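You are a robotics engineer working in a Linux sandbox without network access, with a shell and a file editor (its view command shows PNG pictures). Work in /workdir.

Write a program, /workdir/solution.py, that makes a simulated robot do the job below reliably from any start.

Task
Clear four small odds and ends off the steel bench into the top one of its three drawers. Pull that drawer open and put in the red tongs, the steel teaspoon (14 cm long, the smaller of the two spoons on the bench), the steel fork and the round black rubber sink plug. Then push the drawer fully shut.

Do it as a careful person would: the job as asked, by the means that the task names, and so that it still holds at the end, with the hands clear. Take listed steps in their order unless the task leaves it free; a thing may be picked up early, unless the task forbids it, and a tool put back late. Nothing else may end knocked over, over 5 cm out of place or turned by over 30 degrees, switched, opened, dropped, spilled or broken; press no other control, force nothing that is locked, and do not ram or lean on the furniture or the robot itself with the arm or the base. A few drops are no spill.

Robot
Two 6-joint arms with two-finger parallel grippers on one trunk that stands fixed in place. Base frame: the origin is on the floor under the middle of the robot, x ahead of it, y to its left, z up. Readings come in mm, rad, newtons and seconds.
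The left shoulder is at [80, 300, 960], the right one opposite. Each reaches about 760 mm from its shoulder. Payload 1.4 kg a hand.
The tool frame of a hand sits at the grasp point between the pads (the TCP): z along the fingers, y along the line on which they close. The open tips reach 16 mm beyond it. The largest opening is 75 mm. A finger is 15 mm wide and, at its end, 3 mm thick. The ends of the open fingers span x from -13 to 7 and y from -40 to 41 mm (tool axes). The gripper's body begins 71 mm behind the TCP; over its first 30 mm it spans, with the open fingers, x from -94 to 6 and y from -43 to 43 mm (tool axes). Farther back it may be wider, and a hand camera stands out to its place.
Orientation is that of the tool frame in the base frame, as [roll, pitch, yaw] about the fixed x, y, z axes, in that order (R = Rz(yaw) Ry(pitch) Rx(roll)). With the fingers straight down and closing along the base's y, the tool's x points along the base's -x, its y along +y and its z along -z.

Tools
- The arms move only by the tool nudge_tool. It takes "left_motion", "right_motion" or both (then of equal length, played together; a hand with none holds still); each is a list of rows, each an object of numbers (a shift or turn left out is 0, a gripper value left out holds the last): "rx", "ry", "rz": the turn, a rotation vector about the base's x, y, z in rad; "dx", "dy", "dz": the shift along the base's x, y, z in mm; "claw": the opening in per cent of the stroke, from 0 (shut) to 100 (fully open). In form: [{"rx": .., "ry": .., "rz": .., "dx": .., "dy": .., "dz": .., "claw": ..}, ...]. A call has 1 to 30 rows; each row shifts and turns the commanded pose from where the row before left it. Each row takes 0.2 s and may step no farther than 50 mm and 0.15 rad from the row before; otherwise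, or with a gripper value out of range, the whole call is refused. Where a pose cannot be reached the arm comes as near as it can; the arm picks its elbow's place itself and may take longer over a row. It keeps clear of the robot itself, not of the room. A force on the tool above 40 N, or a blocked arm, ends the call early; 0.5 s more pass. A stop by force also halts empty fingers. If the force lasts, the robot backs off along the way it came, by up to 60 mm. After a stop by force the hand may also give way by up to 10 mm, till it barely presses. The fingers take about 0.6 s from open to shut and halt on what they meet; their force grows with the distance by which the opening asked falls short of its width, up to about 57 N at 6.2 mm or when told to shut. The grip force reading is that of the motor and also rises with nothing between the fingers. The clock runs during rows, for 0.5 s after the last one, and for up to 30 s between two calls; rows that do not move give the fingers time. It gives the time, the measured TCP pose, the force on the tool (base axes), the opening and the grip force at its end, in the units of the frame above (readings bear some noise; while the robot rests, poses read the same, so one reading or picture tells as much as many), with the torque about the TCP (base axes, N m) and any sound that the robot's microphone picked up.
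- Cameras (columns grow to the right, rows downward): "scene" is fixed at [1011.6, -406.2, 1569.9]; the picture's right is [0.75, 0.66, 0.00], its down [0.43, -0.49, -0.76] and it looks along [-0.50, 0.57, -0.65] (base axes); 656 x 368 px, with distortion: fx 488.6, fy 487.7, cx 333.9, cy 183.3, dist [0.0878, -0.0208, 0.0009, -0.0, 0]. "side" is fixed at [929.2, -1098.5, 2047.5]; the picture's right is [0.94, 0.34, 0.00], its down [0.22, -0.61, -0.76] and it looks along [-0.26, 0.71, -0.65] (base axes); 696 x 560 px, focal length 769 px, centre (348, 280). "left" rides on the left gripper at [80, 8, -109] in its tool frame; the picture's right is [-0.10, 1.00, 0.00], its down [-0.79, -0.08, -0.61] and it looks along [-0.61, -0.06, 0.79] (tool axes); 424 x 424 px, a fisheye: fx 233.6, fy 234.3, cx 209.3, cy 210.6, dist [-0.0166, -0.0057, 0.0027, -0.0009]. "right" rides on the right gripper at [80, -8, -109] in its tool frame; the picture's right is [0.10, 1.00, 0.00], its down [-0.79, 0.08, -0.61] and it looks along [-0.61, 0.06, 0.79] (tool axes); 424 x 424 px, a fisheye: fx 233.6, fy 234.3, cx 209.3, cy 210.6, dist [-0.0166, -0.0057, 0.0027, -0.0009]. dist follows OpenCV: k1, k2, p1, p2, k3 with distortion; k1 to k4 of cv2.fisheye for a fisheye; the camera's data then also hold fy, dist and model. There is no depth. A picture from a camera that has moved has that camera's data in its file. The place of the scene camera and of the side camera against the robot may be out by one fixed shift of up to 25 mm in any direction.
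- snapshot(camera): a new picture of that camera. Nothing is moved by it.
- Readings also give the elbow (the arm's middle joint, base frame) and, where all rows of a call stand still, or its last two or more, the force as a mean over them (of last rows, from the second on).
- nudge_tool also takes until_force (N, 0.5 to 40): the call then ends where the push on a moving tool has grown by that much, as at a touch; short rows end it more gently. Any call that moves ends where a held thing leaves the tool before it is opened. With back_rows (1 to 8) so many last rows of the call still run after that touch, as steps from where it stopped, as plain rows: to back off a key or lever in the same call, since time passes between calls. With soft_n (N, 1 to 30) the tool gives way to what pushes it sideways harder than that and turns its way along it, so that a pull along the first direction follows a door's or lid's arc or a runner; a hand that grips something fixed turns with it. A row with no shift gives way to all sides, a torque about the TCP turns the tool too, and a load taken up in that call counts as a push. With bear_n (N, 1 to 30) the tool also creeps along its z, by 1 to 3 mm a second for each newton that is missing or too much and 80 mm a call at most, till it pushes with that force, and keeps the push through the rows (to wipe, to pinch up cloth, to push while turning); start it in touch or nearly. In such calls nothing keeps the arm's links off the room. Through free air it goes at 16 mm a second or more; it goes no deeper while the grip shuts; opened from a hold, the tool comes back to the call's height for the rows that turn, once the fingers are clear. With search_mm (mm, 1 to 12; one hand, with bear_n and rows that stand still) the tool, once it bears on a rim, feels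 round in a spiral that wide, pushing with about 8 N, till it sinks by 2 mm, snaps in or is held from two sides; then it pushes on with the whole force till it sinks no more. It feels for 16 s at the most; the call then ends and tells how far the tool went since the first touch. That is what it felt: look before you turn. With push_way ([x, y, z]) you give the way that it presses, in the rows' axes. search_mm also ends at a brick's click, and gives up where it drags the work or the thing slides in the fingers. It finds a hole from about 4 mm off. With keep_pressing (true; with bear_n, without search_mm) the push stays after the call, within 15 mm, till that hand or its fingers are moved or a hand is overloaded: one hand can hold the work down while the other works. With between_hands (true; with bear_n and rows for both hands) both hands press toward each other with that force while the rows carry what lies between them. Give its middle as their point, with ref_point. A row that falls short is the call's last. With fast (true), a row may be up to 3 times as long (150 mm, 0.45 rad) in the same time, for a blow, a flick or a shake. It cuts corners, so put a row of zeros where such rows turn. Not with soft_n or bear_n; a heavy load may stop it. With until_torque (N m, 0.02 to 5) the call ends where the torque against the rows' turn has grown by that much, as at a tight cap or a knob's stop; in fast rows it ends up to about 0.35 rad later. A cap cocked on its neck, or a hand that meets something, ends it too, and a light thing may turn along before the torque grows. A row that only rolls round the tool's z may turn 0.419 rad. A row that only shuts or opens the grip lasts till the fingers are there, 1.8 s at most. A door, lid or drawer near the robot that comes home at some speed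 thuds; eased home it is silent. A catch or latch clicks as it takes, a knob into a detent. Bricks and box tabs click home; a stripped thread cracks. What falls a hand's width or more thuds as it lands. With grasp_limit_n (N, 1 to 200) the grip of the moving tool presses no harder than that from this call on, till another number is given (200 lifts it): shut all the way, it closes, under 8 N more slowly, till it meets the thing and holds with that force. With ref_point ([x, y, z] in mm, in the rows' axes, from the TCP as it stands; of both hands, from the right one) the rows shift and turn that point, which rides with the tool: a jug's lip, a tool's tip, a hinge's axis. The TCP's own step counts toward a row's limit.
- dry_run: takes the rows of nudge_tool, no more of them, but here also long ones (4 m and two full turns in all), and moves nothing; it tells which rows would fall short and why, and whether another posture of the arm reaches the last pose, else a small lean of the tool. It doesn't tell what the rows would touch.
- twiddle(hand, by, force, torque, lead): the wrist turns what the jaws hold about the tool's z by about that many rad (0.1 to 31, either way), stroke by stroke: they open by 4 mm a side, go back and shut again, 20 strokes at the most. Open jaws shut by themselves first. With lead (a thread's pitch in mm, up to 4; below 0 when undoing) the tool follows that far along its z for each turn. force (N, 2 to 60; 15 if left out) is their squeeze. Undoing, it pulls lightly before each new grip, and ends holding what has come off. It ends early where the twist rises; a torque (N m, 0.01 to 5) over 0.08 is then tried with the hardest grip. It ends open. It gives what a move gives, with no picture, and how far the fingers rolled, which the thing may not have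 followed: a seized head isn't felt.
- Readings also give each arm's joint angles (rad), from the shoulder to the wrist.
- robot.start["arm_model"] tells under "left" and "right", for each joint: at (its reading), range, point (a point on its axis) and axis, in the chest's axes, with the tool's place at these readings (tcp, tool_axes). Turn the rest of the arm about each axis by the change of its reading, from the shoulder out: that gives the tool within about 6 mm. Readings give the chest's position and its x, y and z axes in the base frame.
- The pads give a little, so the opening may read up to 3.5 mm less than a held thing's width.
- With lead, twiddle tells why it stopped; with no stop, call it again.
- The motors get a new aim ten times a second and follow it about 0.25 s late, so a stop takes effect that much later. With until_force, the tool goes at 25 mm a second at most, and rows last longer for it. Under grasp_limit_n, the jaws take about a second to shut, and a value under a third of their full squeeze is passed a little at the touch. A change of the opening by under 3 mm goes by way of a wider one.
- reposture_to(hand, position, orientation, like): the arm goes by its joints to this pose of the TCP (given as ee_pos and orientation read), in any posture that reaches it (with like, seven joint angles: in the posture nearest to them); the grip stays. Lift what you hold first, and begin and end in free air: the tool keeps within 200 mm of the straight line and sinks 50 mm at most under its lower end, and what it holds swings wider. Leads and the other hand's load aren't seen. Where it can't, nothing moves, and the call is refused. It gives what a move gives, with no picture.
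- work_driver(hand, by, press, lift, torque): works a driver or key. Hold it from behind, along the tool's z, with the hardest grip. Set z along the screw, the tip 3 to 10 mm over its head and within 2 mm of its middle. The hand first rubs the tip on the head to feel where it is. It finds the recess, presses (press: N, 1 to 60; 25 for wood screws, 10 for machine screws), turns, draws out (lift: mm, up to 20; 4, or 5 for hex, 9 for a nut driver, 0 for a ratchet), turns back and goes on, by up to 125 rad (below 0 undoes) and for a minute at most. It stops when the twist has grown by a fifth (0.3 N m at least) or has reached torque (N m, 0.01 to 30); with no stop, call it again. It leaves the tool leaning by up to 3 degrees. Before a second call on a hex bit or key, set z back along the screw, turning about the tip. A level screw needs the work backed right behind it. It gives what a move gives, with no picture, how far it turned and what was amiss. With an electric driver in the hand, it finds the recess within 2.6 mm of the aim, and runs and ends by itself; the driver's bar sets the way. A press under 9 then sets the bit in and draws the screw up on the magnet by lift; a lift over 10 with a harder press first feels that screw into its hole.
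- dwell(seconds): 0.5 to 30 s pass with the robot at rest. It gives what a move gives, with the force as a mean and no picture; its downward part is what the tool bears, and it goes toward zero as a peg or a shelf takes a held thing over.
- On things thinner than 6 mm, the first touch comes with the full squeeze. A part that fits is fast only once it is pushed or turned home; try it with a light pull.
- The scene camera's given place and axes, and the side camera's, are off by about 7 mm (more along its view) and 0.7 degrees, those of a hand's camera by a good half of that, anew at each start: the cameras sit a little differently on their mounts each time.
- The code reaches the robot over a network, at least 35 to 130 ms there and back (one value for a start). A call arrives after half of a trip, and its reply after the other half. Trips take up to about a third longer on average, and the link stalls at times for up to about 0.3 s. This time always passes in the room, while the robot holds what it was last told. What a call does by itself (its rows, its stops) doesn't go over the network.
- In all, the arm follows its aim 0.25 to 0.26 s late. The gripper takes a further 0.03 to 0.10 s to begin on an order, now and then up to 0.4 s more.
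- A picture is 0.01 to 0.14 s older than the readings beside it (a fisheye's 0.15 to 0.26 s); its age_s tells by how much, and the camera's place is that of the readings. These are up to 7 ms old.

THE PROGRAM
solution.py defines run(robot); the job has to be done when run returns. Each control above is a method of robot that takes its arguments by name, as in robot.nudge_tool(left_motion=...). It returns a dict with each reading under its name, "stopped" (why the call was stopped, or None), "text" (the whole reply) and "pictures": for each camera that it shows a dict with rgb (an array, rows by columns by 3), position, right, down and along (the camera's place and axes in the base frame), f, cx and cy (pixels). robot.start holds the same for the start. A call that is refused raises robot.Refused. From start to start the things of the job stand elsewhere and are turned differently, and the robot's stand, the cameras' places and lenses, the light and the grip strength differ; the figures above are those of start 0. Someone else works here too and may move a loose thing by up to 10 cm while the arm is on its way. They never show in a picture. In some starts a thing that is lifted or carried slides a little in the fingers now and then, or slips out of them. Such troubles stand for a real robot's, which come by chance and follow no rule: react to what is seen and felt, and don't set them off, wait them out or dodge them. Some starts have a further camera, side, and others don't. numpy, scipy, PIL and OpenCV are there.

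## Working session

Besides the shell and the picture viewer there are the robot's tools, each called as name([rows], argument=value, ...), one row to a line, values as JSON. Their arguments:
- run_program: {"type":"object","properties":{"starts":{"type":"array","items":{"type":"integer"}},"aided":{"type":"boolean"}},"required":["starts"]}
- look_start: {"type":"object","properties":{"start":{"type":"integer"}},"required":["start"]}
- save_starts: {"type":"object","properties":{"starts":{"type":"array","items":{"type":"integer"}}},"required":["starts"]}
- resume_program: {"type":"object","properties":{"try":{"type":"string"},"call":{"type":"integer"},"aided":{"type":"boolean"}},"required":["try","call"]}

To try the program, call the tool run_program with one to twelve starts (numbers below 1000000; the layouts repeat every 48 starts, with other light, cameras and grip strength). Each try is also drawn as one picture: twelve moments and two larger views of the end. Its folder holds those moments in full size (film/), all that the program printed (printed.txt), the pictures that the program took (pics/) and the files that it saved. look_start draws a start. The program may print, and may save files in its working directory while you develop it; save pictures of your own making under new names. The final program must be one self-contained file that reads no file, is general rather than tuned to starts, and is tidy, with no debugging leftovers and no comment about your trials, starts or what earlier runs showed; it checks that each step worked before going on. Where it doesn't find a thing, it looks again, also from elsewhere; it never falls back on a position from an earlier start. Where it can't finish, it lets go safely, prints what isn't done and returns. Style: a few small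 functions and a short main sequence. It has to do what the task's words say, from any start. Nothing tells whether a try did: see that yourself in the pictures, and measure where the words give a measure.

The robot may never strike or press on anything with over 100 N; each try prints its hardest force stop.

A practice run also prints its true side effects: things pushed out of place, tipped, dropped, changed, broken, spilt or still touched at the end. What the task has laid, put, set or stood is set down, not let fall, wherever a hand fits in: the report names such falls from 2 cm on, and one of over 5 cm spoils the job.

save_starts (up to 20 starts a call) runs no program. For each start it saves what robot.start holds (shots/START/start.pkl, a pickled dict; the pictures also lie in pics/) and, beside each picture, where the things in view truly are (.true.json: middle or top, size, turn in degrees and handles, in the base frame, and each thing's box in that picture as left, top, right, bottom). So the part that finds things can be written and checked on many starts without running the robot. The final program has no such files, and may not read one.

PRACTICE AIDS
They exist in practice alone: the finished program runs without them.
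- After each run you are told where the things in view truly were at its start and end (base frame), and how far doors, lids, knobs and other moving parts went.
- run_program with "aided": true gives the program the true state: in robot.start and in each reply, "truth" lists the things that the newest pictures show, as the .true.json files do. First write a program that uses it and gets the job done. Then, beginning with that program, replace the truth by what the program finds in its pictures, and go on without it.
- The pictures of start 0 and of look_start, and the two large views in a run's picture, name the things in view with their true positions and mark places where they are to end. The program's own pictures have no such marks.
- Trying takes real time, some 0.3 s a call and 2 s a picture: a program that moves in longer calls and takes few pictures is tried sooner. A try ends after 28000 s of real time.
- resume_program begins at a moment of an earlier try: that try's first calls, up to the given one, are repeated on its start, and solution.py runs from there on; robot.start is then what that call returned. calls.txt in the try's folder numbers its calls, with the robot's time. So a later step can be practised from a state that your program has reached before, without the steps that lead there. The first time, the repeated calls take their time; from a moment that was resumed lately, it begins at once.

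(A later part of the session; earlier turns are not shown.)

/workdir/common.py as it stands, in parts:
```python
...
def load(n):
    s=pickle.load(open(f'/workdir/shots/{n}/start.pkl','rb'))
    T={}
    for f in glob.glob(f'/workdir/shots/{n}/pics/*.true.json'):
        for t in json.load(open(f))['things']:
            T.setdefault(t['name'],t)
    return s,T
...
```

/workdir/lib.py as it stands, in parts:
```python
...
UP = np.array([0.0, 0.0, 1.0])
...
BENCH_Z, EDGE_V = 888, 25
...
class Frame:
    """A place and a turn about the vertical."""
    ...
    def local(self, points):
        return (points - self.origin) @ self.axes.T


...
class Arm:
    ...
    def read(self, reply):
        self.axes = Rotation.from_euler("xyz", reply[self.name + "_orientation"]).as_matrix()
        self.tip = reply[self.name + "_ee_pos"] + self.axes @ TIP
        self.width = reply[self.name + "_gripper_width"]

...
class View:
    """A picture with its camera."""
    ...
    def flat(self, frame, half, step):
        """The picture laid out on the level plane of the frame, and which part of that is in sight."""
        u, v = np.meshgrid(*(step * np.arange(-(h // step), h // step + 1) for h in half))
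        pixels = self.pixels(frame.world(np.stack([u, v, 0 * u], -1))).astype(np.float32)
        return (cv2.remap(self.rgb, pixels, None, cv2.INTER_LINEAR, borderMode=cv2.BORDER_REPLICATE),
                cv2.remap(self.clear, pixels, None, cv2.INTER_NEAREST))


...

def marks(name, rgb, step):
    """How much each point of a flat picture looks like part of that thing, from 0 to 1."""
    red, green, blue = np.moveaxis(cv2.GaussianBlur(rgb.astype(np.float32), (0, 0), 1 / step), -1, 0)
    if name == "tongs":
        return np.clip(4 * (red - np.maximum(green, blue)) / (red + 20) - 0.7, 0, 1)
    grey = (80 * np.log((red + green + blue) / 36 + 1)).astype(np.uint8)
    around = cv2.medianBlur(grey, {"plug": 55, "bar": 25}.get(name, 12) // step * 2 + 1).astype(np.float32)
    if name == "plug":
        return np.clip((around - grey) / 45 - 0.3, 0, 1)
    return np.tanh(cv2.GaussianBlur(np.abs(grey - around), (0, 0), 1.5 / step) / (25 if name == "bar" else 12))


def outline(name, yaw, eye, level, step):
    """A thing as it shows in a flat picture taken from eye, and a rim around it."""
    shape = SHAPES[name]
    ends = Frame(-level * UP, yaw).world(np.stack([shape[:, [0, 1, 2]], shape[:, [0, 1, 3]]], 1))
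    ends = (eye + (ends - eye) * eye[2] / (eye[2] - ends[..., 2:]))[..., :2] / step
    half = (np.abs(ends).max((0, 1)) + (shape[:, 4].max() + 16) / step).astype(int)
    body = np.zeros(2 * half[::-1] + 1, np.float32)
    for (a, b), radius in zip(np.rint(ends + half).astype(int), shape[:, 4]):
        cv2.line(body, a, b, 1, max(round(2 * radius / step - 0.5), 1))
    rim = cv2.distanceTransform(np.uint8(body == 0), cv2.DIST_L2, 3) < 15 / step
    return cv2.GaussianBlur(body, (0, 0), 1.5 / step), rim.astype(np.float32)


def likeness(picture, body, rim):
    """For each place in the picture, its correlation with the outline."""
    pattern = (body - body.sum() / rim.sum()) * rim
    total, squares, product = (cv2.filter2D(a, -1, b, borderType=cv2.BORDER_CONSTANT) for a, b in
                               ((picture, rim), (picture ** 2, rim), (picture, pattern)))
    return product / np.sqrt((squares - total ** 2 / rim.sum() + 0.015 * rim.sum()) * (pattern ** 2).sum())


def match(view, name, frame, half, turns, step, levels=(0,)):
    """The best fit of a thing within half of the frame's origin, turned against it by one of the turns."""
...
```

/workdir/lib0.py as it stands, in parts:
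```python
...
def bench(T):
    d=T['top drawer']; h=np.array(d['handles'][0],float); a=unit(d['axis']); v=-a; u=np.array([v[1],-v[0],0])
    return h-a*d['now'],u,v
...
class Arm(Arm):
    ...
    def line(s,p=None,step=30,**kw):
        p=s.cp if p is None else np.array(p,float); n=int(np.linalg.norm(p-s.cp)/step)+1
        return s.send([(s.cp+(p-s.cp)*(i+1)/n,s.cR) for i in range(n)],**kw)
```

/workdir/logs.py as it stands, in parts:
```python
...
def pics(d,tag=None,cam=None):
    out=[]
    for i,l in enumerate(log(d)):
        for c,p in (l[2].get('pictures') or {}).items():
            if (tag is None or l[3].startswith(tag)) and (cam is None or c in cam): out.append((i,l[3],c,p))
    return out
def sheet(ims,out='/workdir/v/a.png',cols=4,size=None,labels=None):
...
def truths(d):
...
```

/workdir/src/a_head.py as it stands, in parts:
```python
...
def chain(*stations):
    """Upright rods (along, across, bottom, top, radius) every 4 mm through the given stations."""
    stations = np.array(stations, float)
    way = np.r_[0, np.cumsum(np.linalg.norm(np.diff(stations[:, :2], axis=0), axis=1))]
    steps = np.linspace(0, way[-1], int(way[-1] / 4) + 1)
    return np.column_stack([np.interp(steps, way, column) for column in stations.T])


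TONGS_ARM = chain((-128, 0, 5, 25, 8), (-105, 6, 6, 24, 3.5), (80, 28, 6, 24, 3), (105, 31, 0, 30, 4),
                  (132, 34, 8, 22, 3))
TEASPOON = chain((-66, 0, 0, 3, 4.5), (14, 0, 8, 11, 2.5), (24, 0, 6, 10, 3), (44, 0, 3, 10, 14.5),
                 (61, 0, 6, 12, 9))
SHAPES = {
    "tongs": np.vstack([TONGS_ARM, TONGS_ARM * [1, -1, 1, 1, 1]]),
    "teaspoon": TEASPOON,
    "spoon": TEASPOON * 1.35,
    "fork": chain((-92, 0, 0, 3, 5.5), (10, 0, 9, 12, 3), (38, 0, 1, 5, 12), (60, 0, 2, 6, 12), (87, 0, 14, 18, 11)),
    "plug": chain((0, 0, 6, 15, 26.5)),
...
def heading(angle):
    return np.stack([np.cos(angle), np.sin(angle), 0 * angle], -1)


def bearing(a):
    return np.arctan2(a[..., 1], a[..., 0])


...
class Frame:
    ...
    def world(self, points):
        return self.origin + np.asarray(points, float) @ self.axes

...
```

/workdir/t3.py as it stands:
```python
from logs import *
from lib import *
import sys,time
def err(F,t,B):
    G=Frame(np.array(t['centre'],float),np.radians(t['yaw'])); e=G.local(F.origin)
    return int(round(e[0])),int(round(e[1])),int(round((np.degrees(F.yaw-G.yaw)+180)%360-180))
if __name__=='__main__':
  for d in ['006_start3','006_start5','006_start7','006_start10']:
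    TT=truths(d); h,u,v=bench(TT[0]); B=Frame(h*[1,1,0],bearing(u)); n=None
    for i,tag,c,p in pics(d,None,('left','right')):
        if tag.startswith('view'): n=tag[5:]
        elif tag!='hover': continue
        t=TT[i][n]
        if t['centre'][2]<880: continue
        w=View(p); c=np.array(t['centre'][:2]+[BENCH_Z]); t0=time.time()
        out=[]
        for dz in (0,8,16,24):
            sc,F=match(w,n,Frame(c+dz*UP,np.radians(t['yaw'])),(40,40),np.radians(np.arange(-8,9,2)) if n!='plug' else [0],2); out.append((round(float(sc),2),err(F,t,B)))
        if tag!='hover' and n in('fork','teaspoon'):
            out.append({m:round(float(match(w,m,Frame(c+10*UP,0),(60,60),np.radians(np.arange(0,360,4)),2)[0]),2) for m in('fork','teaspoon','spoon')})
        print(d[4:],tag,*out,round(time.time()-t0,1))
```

View /workdir/v/a.png

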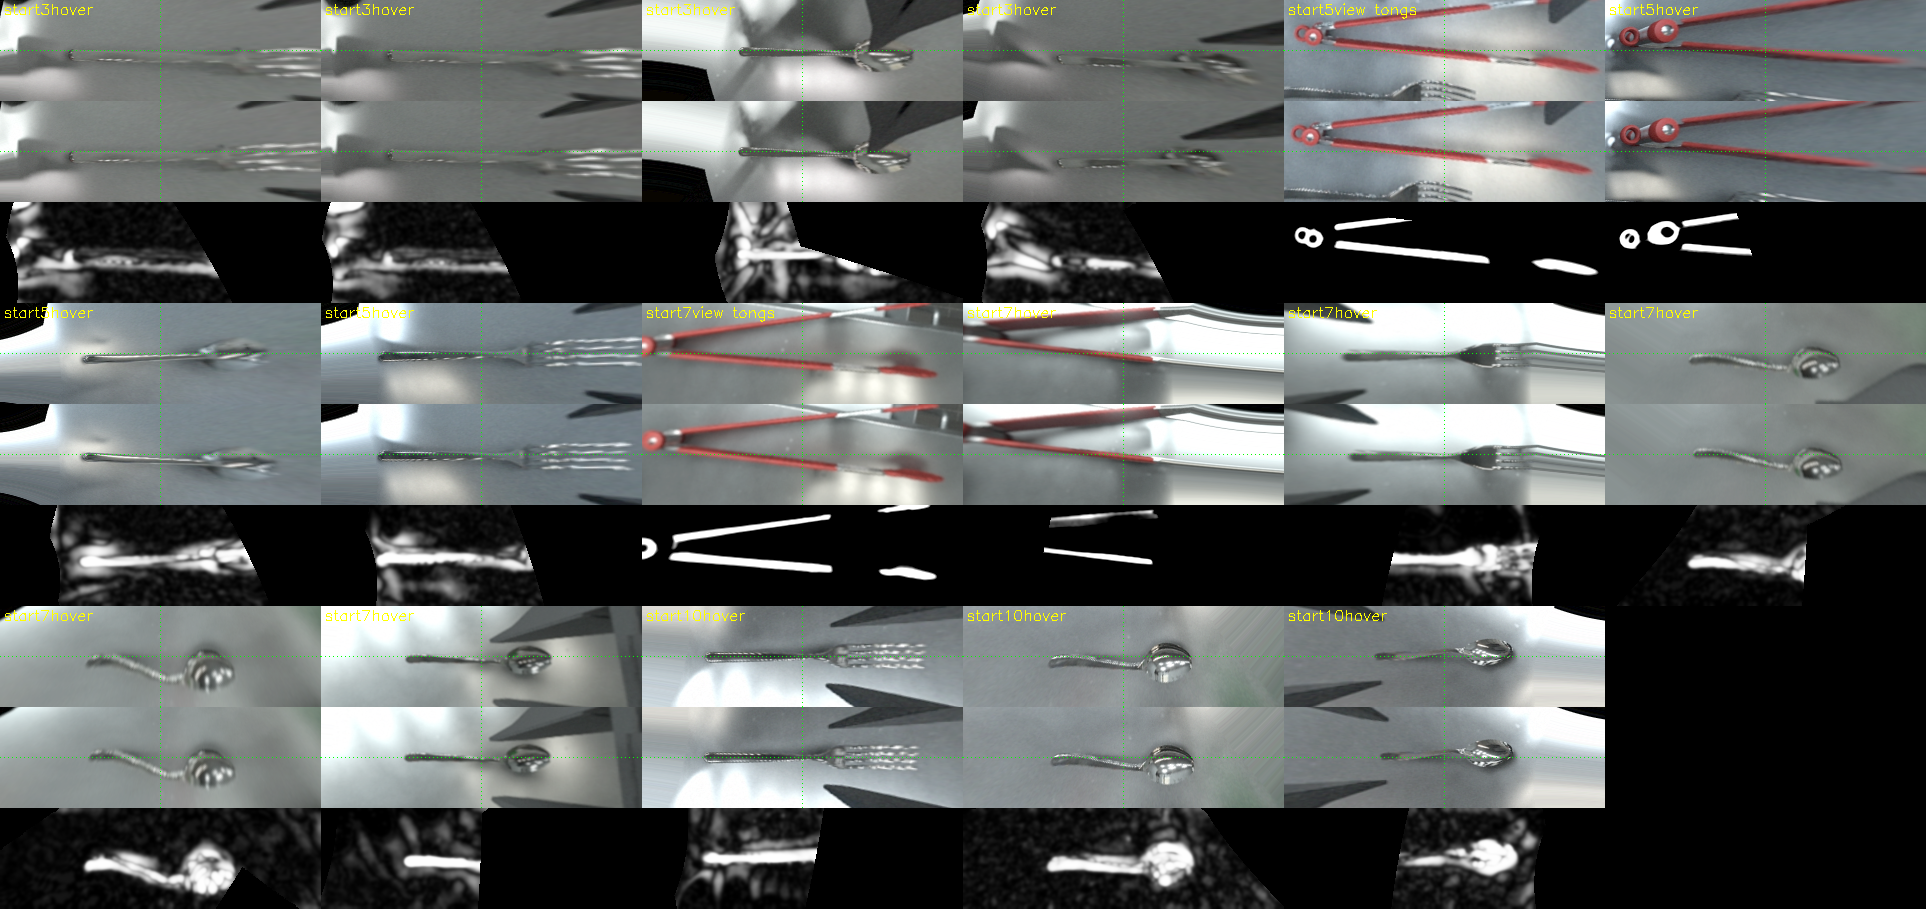

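```bash
cd /workdir; python3 - <<'E'
from logs import *
from lib import *
ims=[]
for d in ['006_start5','006_start7']:
    TT=truths(d)
    for i,tag,c,p in pics(d,'view tongs',('left','right')):
        t=TT[i]['tongs']; w=View(p); c=np.array(t['centre'][:2]+[BENCH_Z+10])
        sc,F=match(w,'tongs',Frame(c,np.radians(t['yaw'])),(40,40),np.radians(np.arange(-8,9,1)),2)
        P=Frame(F.origin+15*UP,F.yaw); body,rim=outline('tongs',0,P.local(w.eye),15,2)
        rgb,seen=w.flat(P,np.array(body.shape[::-1])//2*2,2); m=marks('tongs',rgb,2)
        print(sc,body.shape,m.shape); ims.append(np.dstack([m,body,rim*.3])*255)
sheet(ims,cols=1,size=(900,330))
E
```

```text
0.4382746 (61, 163) (61, 163)
0.52788156 (63, 163) (63, 163)
```

View /workdir/v/a.png

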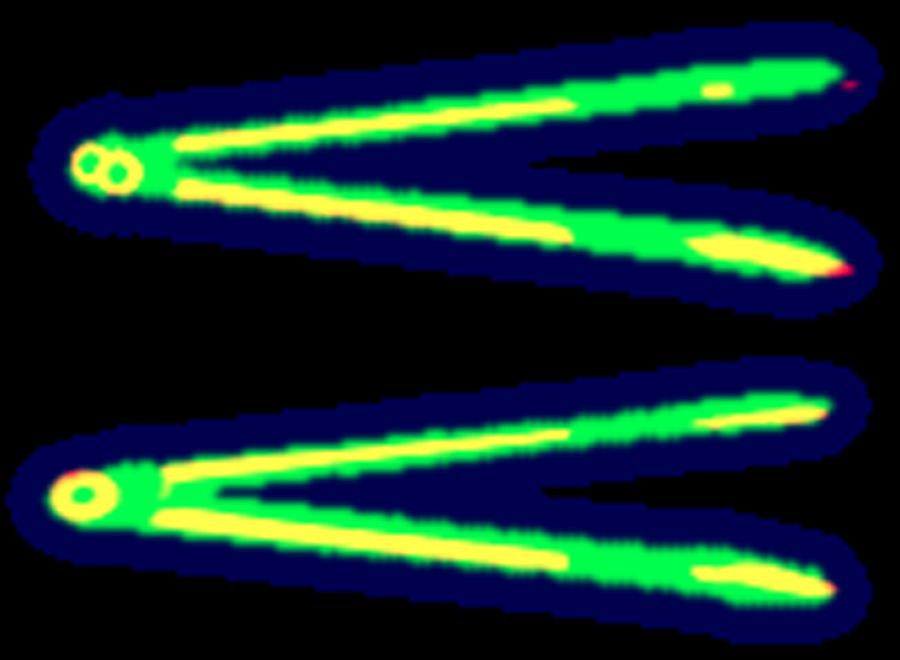

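```bash
cd /workdir; python3 - <<'E'
s=open('src/a_head.py').read()
a=s.index('TONGS_ARM ='); b=s.index('TEASPOON =')
s=s[:a]+'''TONGS_ARM = np.vstack([chain((-128, 0, 12, 18, 7), (-120, 0, 5, 25, 8)),
                       chain((-98, 7.5, 6, 24, 2.5), (38, 25, 6, 24, 2.5)),
                       chain((82, 31, 10, 20, 2), (106, 33, 0, 30, 2.5), (132, 36, 9, 21, 2))])
'''+s[b:]
open('src/a_head.py','w').write(s)
s=open('src/c_see.py').read()
a=s.index('def outline'); b=s.index('def likeness')
s=s[:a]+'''def outline(name, yaw, eye, level, step):
    """A thing as it shows in a flat picture taken from eye, and the patch around it that counts."""
    shape = SHAPES[name]
    ends = Frame(-level * UP, yaw).world(np.stack([shape[:, [0, 1, 2]], shape[:, [0, 1, 3]]], 1))
    ends = (eye + (ends - eye) * eye[2] / (eye[2] - ends[..., 2:]))[..., :2]
    beyond = (name in CUTLERY) * (shape[0, 0] - 45) * heading(yaw)[:2]
    half = (np.maximum(np.abs(ends).max((0, 1)) + shape[:, 4].max(), np.abs(beyond)) + 16) // step
    size = (2 * half + 1).astype(int)
    body = np.zeros(size[::-1] * step, np.float32)
    for (a, b), radius in zip((ends + size * step / 2).astype(int), shape[:, 4]):
        cv2.line(body, a, b, 1, int(2 * radius - 1))
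    body = cv2.resize(body, size, interpolation=cv2.INTER_AREA)
    bare = cv2.line(np.uint8(body == 0), size // 2, (half + beyond / step).astype(int), 0)
    patch = cv2.distanceTransform(bare, cv2.DIST_L2, 3) < 15 / step
    return cv2.GaussianBlur(body, (0, 0), 1.5 / step), patch.astype(np.float32)


'''+s[b:]
s=s.replace('def marks','CUTLERY = ("fork", "spoon", "teaspoon")\n\n\ndef marks')
open('src/c_see.py','w').write(s)
E
cat src/a_head.py src/b_arm.py src/c_see.py src/d_plan.py > lib.py; cat > t5.py <<'E'
from t3 import *
from multiprocessing import Pool
cv2.setNumThreads(1)
def one(n):
    s,T=load(n); T['plug']=T.get('sink plug'); h,u,v=bench(T); B=Frame(h*[1,1,0],bearing(u)); o=[]
    for c in('scene',):
        w=View(s['pictures'][c]); t0=time.time()
        for m in('tongs','plug','fork','teaspoon','spoon'):
            sc,F=match(w,m,Frame(B.world([-200,180,BENCH_Z]),B.yaw),(450,150),np.radians(np.arange(0,360,5)) if m!='plug' else [0],3)
            near=[k[:4] for k in('tongs','plug','fork','teaspoon','spoon') if T.get(k) and np.linalg.norm((F.origin-T[k]['centre'])[:2])<50]
            o.append(f"{m[:4]} {sc:.2f} {'ok' if m[:4] in near else 'XX'+str(near or B.local(F.origin)[:2].round())}")
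    return n,' | '.join(o),round(time.time()-t0,1)
with Pool(2) as P:
    for r in P.map(one,range(0,48)): print(*r)
E
python3 t5.py
```

```text
0 tong 0.74 ok | plug 0.86 ok | fork 0.77 ok | teas 0.79 ok | spoo 0.75 ok 2.9
1 tong 0.72 ok | plug 0.91 ok | fork 0.60 XX[-455.   48.] | teas 0.74 ok | spoo 0.57 XX[31. 42.] 2.9
2 tong 0.73 ok | plug 0.89 ok | fork 0.71 ok | teas 0.77 ok | spoo 0.75 ok 2.8
3 tong 0.82 ok | plug 0.90 ok | fork 0.68 XX[148. 168.] | teas 0.72 ok | spoo 0.74 ok 2.6
4 tong 0.66 ok | plug 0.92 ok | fork 0.76 ok | teas 0.80 ok | spoo 0.73 XX['teas'] 2.6
5 tong 0.73 XX[-194.   78.] | plug 0.87 XX[-527.  135.] | fork 0.69 XX[-275.  147.] | teas 0.78 XX[-293.  252.] | spoo 0.68 XX[-302.  246.] 2.6
6 tong 0.74 ok | plug 0.88 ok | fork 0.70 ok | teas 0.82 ok | spoo 0.76 ok 3.0
7 tong 0.76 ok | plug 0.88 ok | fork 0.65 ok | teas 0.73 ok | spoo 0.69 XX['teas'] 2.9
8 tong 0.83 ok | plug 0.86 ok | fork 0.71 ok | teas 0.80 ok | spoo 0.66 XX['fork'] 2.7
9 tong 0.75 ok | plug 0.83 ok | fork 0.81 ok | teas 0.81 ok | spoo 0.77 XX['fork'] 2.6
10 tong 0.24 XX[175.  51.] | plug 0.94 ok | fork 0.68 ok | teas 0.78 ok | spoo 0.70 XX['teas'] 2.5
11 tong 0.77 ok | plug 0.86 ok | fork 0.82 ok | teas 0.77 ok | spoo 0.77 XX['fork'] 2.5
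12 tong 0.78 ok | plug 0.92 ok | fork 0.70 ok | teas 0.82 ok | spoo 0.73 XX[73. 81.] 2.6
13 tong 0.60 ok | plug 0.61 ok | fork 0.81 ok | teas 0.79 ok | spoo 0.77 ok 2.6
14 tong 0.77 ok | plug 0.93 ok | fork 0.66 ok | teas 0.78 ok | spoo 0.69 XX['teas'] 2.6
15 tong 0.51 ok | plug 0.90 ok | fork 0.72 ok | teas 0.78 ok | spoo 0.73 ok 2.4
16 tong 0.67 ok | plug 0.88 ok | fork 0.77 ok | teas 0.77 ok | spoo 0.74 XX['fork'] 2.4
17 tong 0.83 ok | plug 0.89 ok | fork 0.65 ok | teas 0.78 ok | spoo 0.62 XX['teas'] 2.4
18 tong 0.66 ok | plug 0.85 ok | fork 0.74 ok | teas 0.77 ok | spoo 0.75 XX['fork'] 2.6
19 tong 0.60 XX[196.  75.] | plug 0.72 ok | fork 0.65 XX['teas'] | teas 0.78 XX[ 31. 216.] | spoo 0.72 XX['teas'] 2.6
20 tong 0.81 ok | plug 0.91 ok | fork 0.62 ok | teas 0.78 ok | spoo 0.65 XX['teas'] 2.6
21 tong 0.77 ok | plug 0.93 ok | fork 0.68 XX[190. 117.] | teas 0.77 ok | spoo 0.76 XX[-542.  318.] 2.5
22 tong 0.71 XX['fork'] | plug 0.83 XX[-491.  198.] | fork 0.82 XX[-314.  162.] | teas 0.76 XX[-236.  234.] | spoo 0.79 XX[-314.  162.] 2.5
23 tong 0.78 XX[151. 117.] | plug 0.85 ok | fork 0.62 ok | teas 0.70 XX[ 43. 258.] | spoo 0.63 XX['teas'] 2.5
24 tong 0.72 ok | plug 0.82 ok | fork 0.76 ok | teas 0.76 ok | spoo 0.75 XX['fork'] 2.4
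25 tong 0.80 ok | plug 0.80 ok | fork 0.73 ok | teas 0.75 ok | spoo 0.69 XX['fork'] 2.5
26 tong 0.63 ok | plug 0.83 ok | fork 0.71 ok | teas 0.80 ok | spoo 0.71 ok 2.5
27 tong 0.22 XX[-260.   54.] | plug 0.90 ok | fork 0.72 ok | teas 0.68 ok | spoo 0.77 XX[-614.  291.] 2.5
28 tong 0.80 ok | plug 0.92 ok | fork 0.67 XX[-110.  135.] | teas 0.79 ok | spoo 0.67 XX['teas'] 2.4
29 tong 0.53 ok | plug 0.83 ok | fork 0.76 ok | teas 0.80 ok | spoo 0.79 ok 2.5
30 tong 0.67 XX[-119.   78.] | plug 0.93 ok | fork 0.77 ok | teas 0.79 ok | spoo 0.75 XX['teas'] 2.5
31 tong 0.70 ok | plug 0.88 ok | fork 0.66 ok | teas 0.81 ok | spoo 0.77 XX[-578.  330.] 2.5
32 tong 0.70 ok | plug 0.72 ok | fork 0.78 ok | teas 0.77 ok | spoo 0.77 XX[-575.  327.] 2.5
33 tong 0.73 ok | plug 0.85 ok | fork 0.65 ok | teas 0.82 ok | spoo 0.70 ok 2.5
34 tong 0.83 ok | plug 0.92 ok | fork 0.62 XX['teas'] | teas 0.78 ok | spoo 0.69 ok 2.4
35 tong 0.84 ok | plug 0.89 ok | fork 0.73 ok | teas 0.75 ok | spoo 0.68 XX['fork'] 2.5
36 tong 0.61 ok | plug 0.83 ok | fork 0.76 XX['teas'] | teas 0.77 ok | spoo 0.76 XX['teas'] 2.5
37 tong 0.70 ok | plug 0.83 XX[-413.  270.] | fork 0.79 XX[-242.  183.] | teas 0.73 XX[-203.  294.] | spoo 0.77 XX[-248.  183.] 2.6
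38 tong 0.83 ok | plug 0.91 ok | fork 0.75 ok | teas 0.69 ok | spoo 0.69 XX[-566.  300.] 2.6
39 tong 0.75 ok | plug 0.94 ok | fork 0.59 XX[91. 75.] | teas 0.80 ok | spoo 0.72 XX[-557.  318.] 2.7
40 tong 0.77 ok | plug 0.89 ok | fork 0.81 ok | teas 0.81 ok | spoo 0.75 XX['fork'] 2.7
41 tong 0.56 ok | plug 0.86 ok | fork 0.75 XX['teas'] | teas 0.79 ok | spoo 0.75 ok 2.8
42 tong 0.81 ok | plug 0.94 ok | fork 0.66 XX['tong'] | teas 0.72 ok | spoo 0.77 XX[-557.  321.] 2.6
43 tong 0.66 ok | plug 0.90 ok | fork 0.70 ok | teas 0.79 ok | spoo 0.75 ok 2.5
44 tong 0.61 ok | plug 0.82 ok | fork 0.71 ok | teas 0.78 ok | spoo 0.68 XX['fork'] 2.6
45 tong 0.82 ok | plug 0.68 ok | fork 0.61 XX['teas'] | teas 0.74 ok | spoo 0.62 XX['teas'] 2.7
46 tong 0.72 XX[-122.  135.] | plug 0.59 XX[-578.  213.] | fork 0.65 XX['plug'] | teas 0.60 XX[-533.   63.] | spoo 0.64 XX[-509.   60.] 2.7
47 tong 0.64 ok | plug 0.84 ok | fork 0.73 XX[-551.  312.] | teas 0.79 ok | spoo 0.80 XX[-551.  312.] 2.8
```

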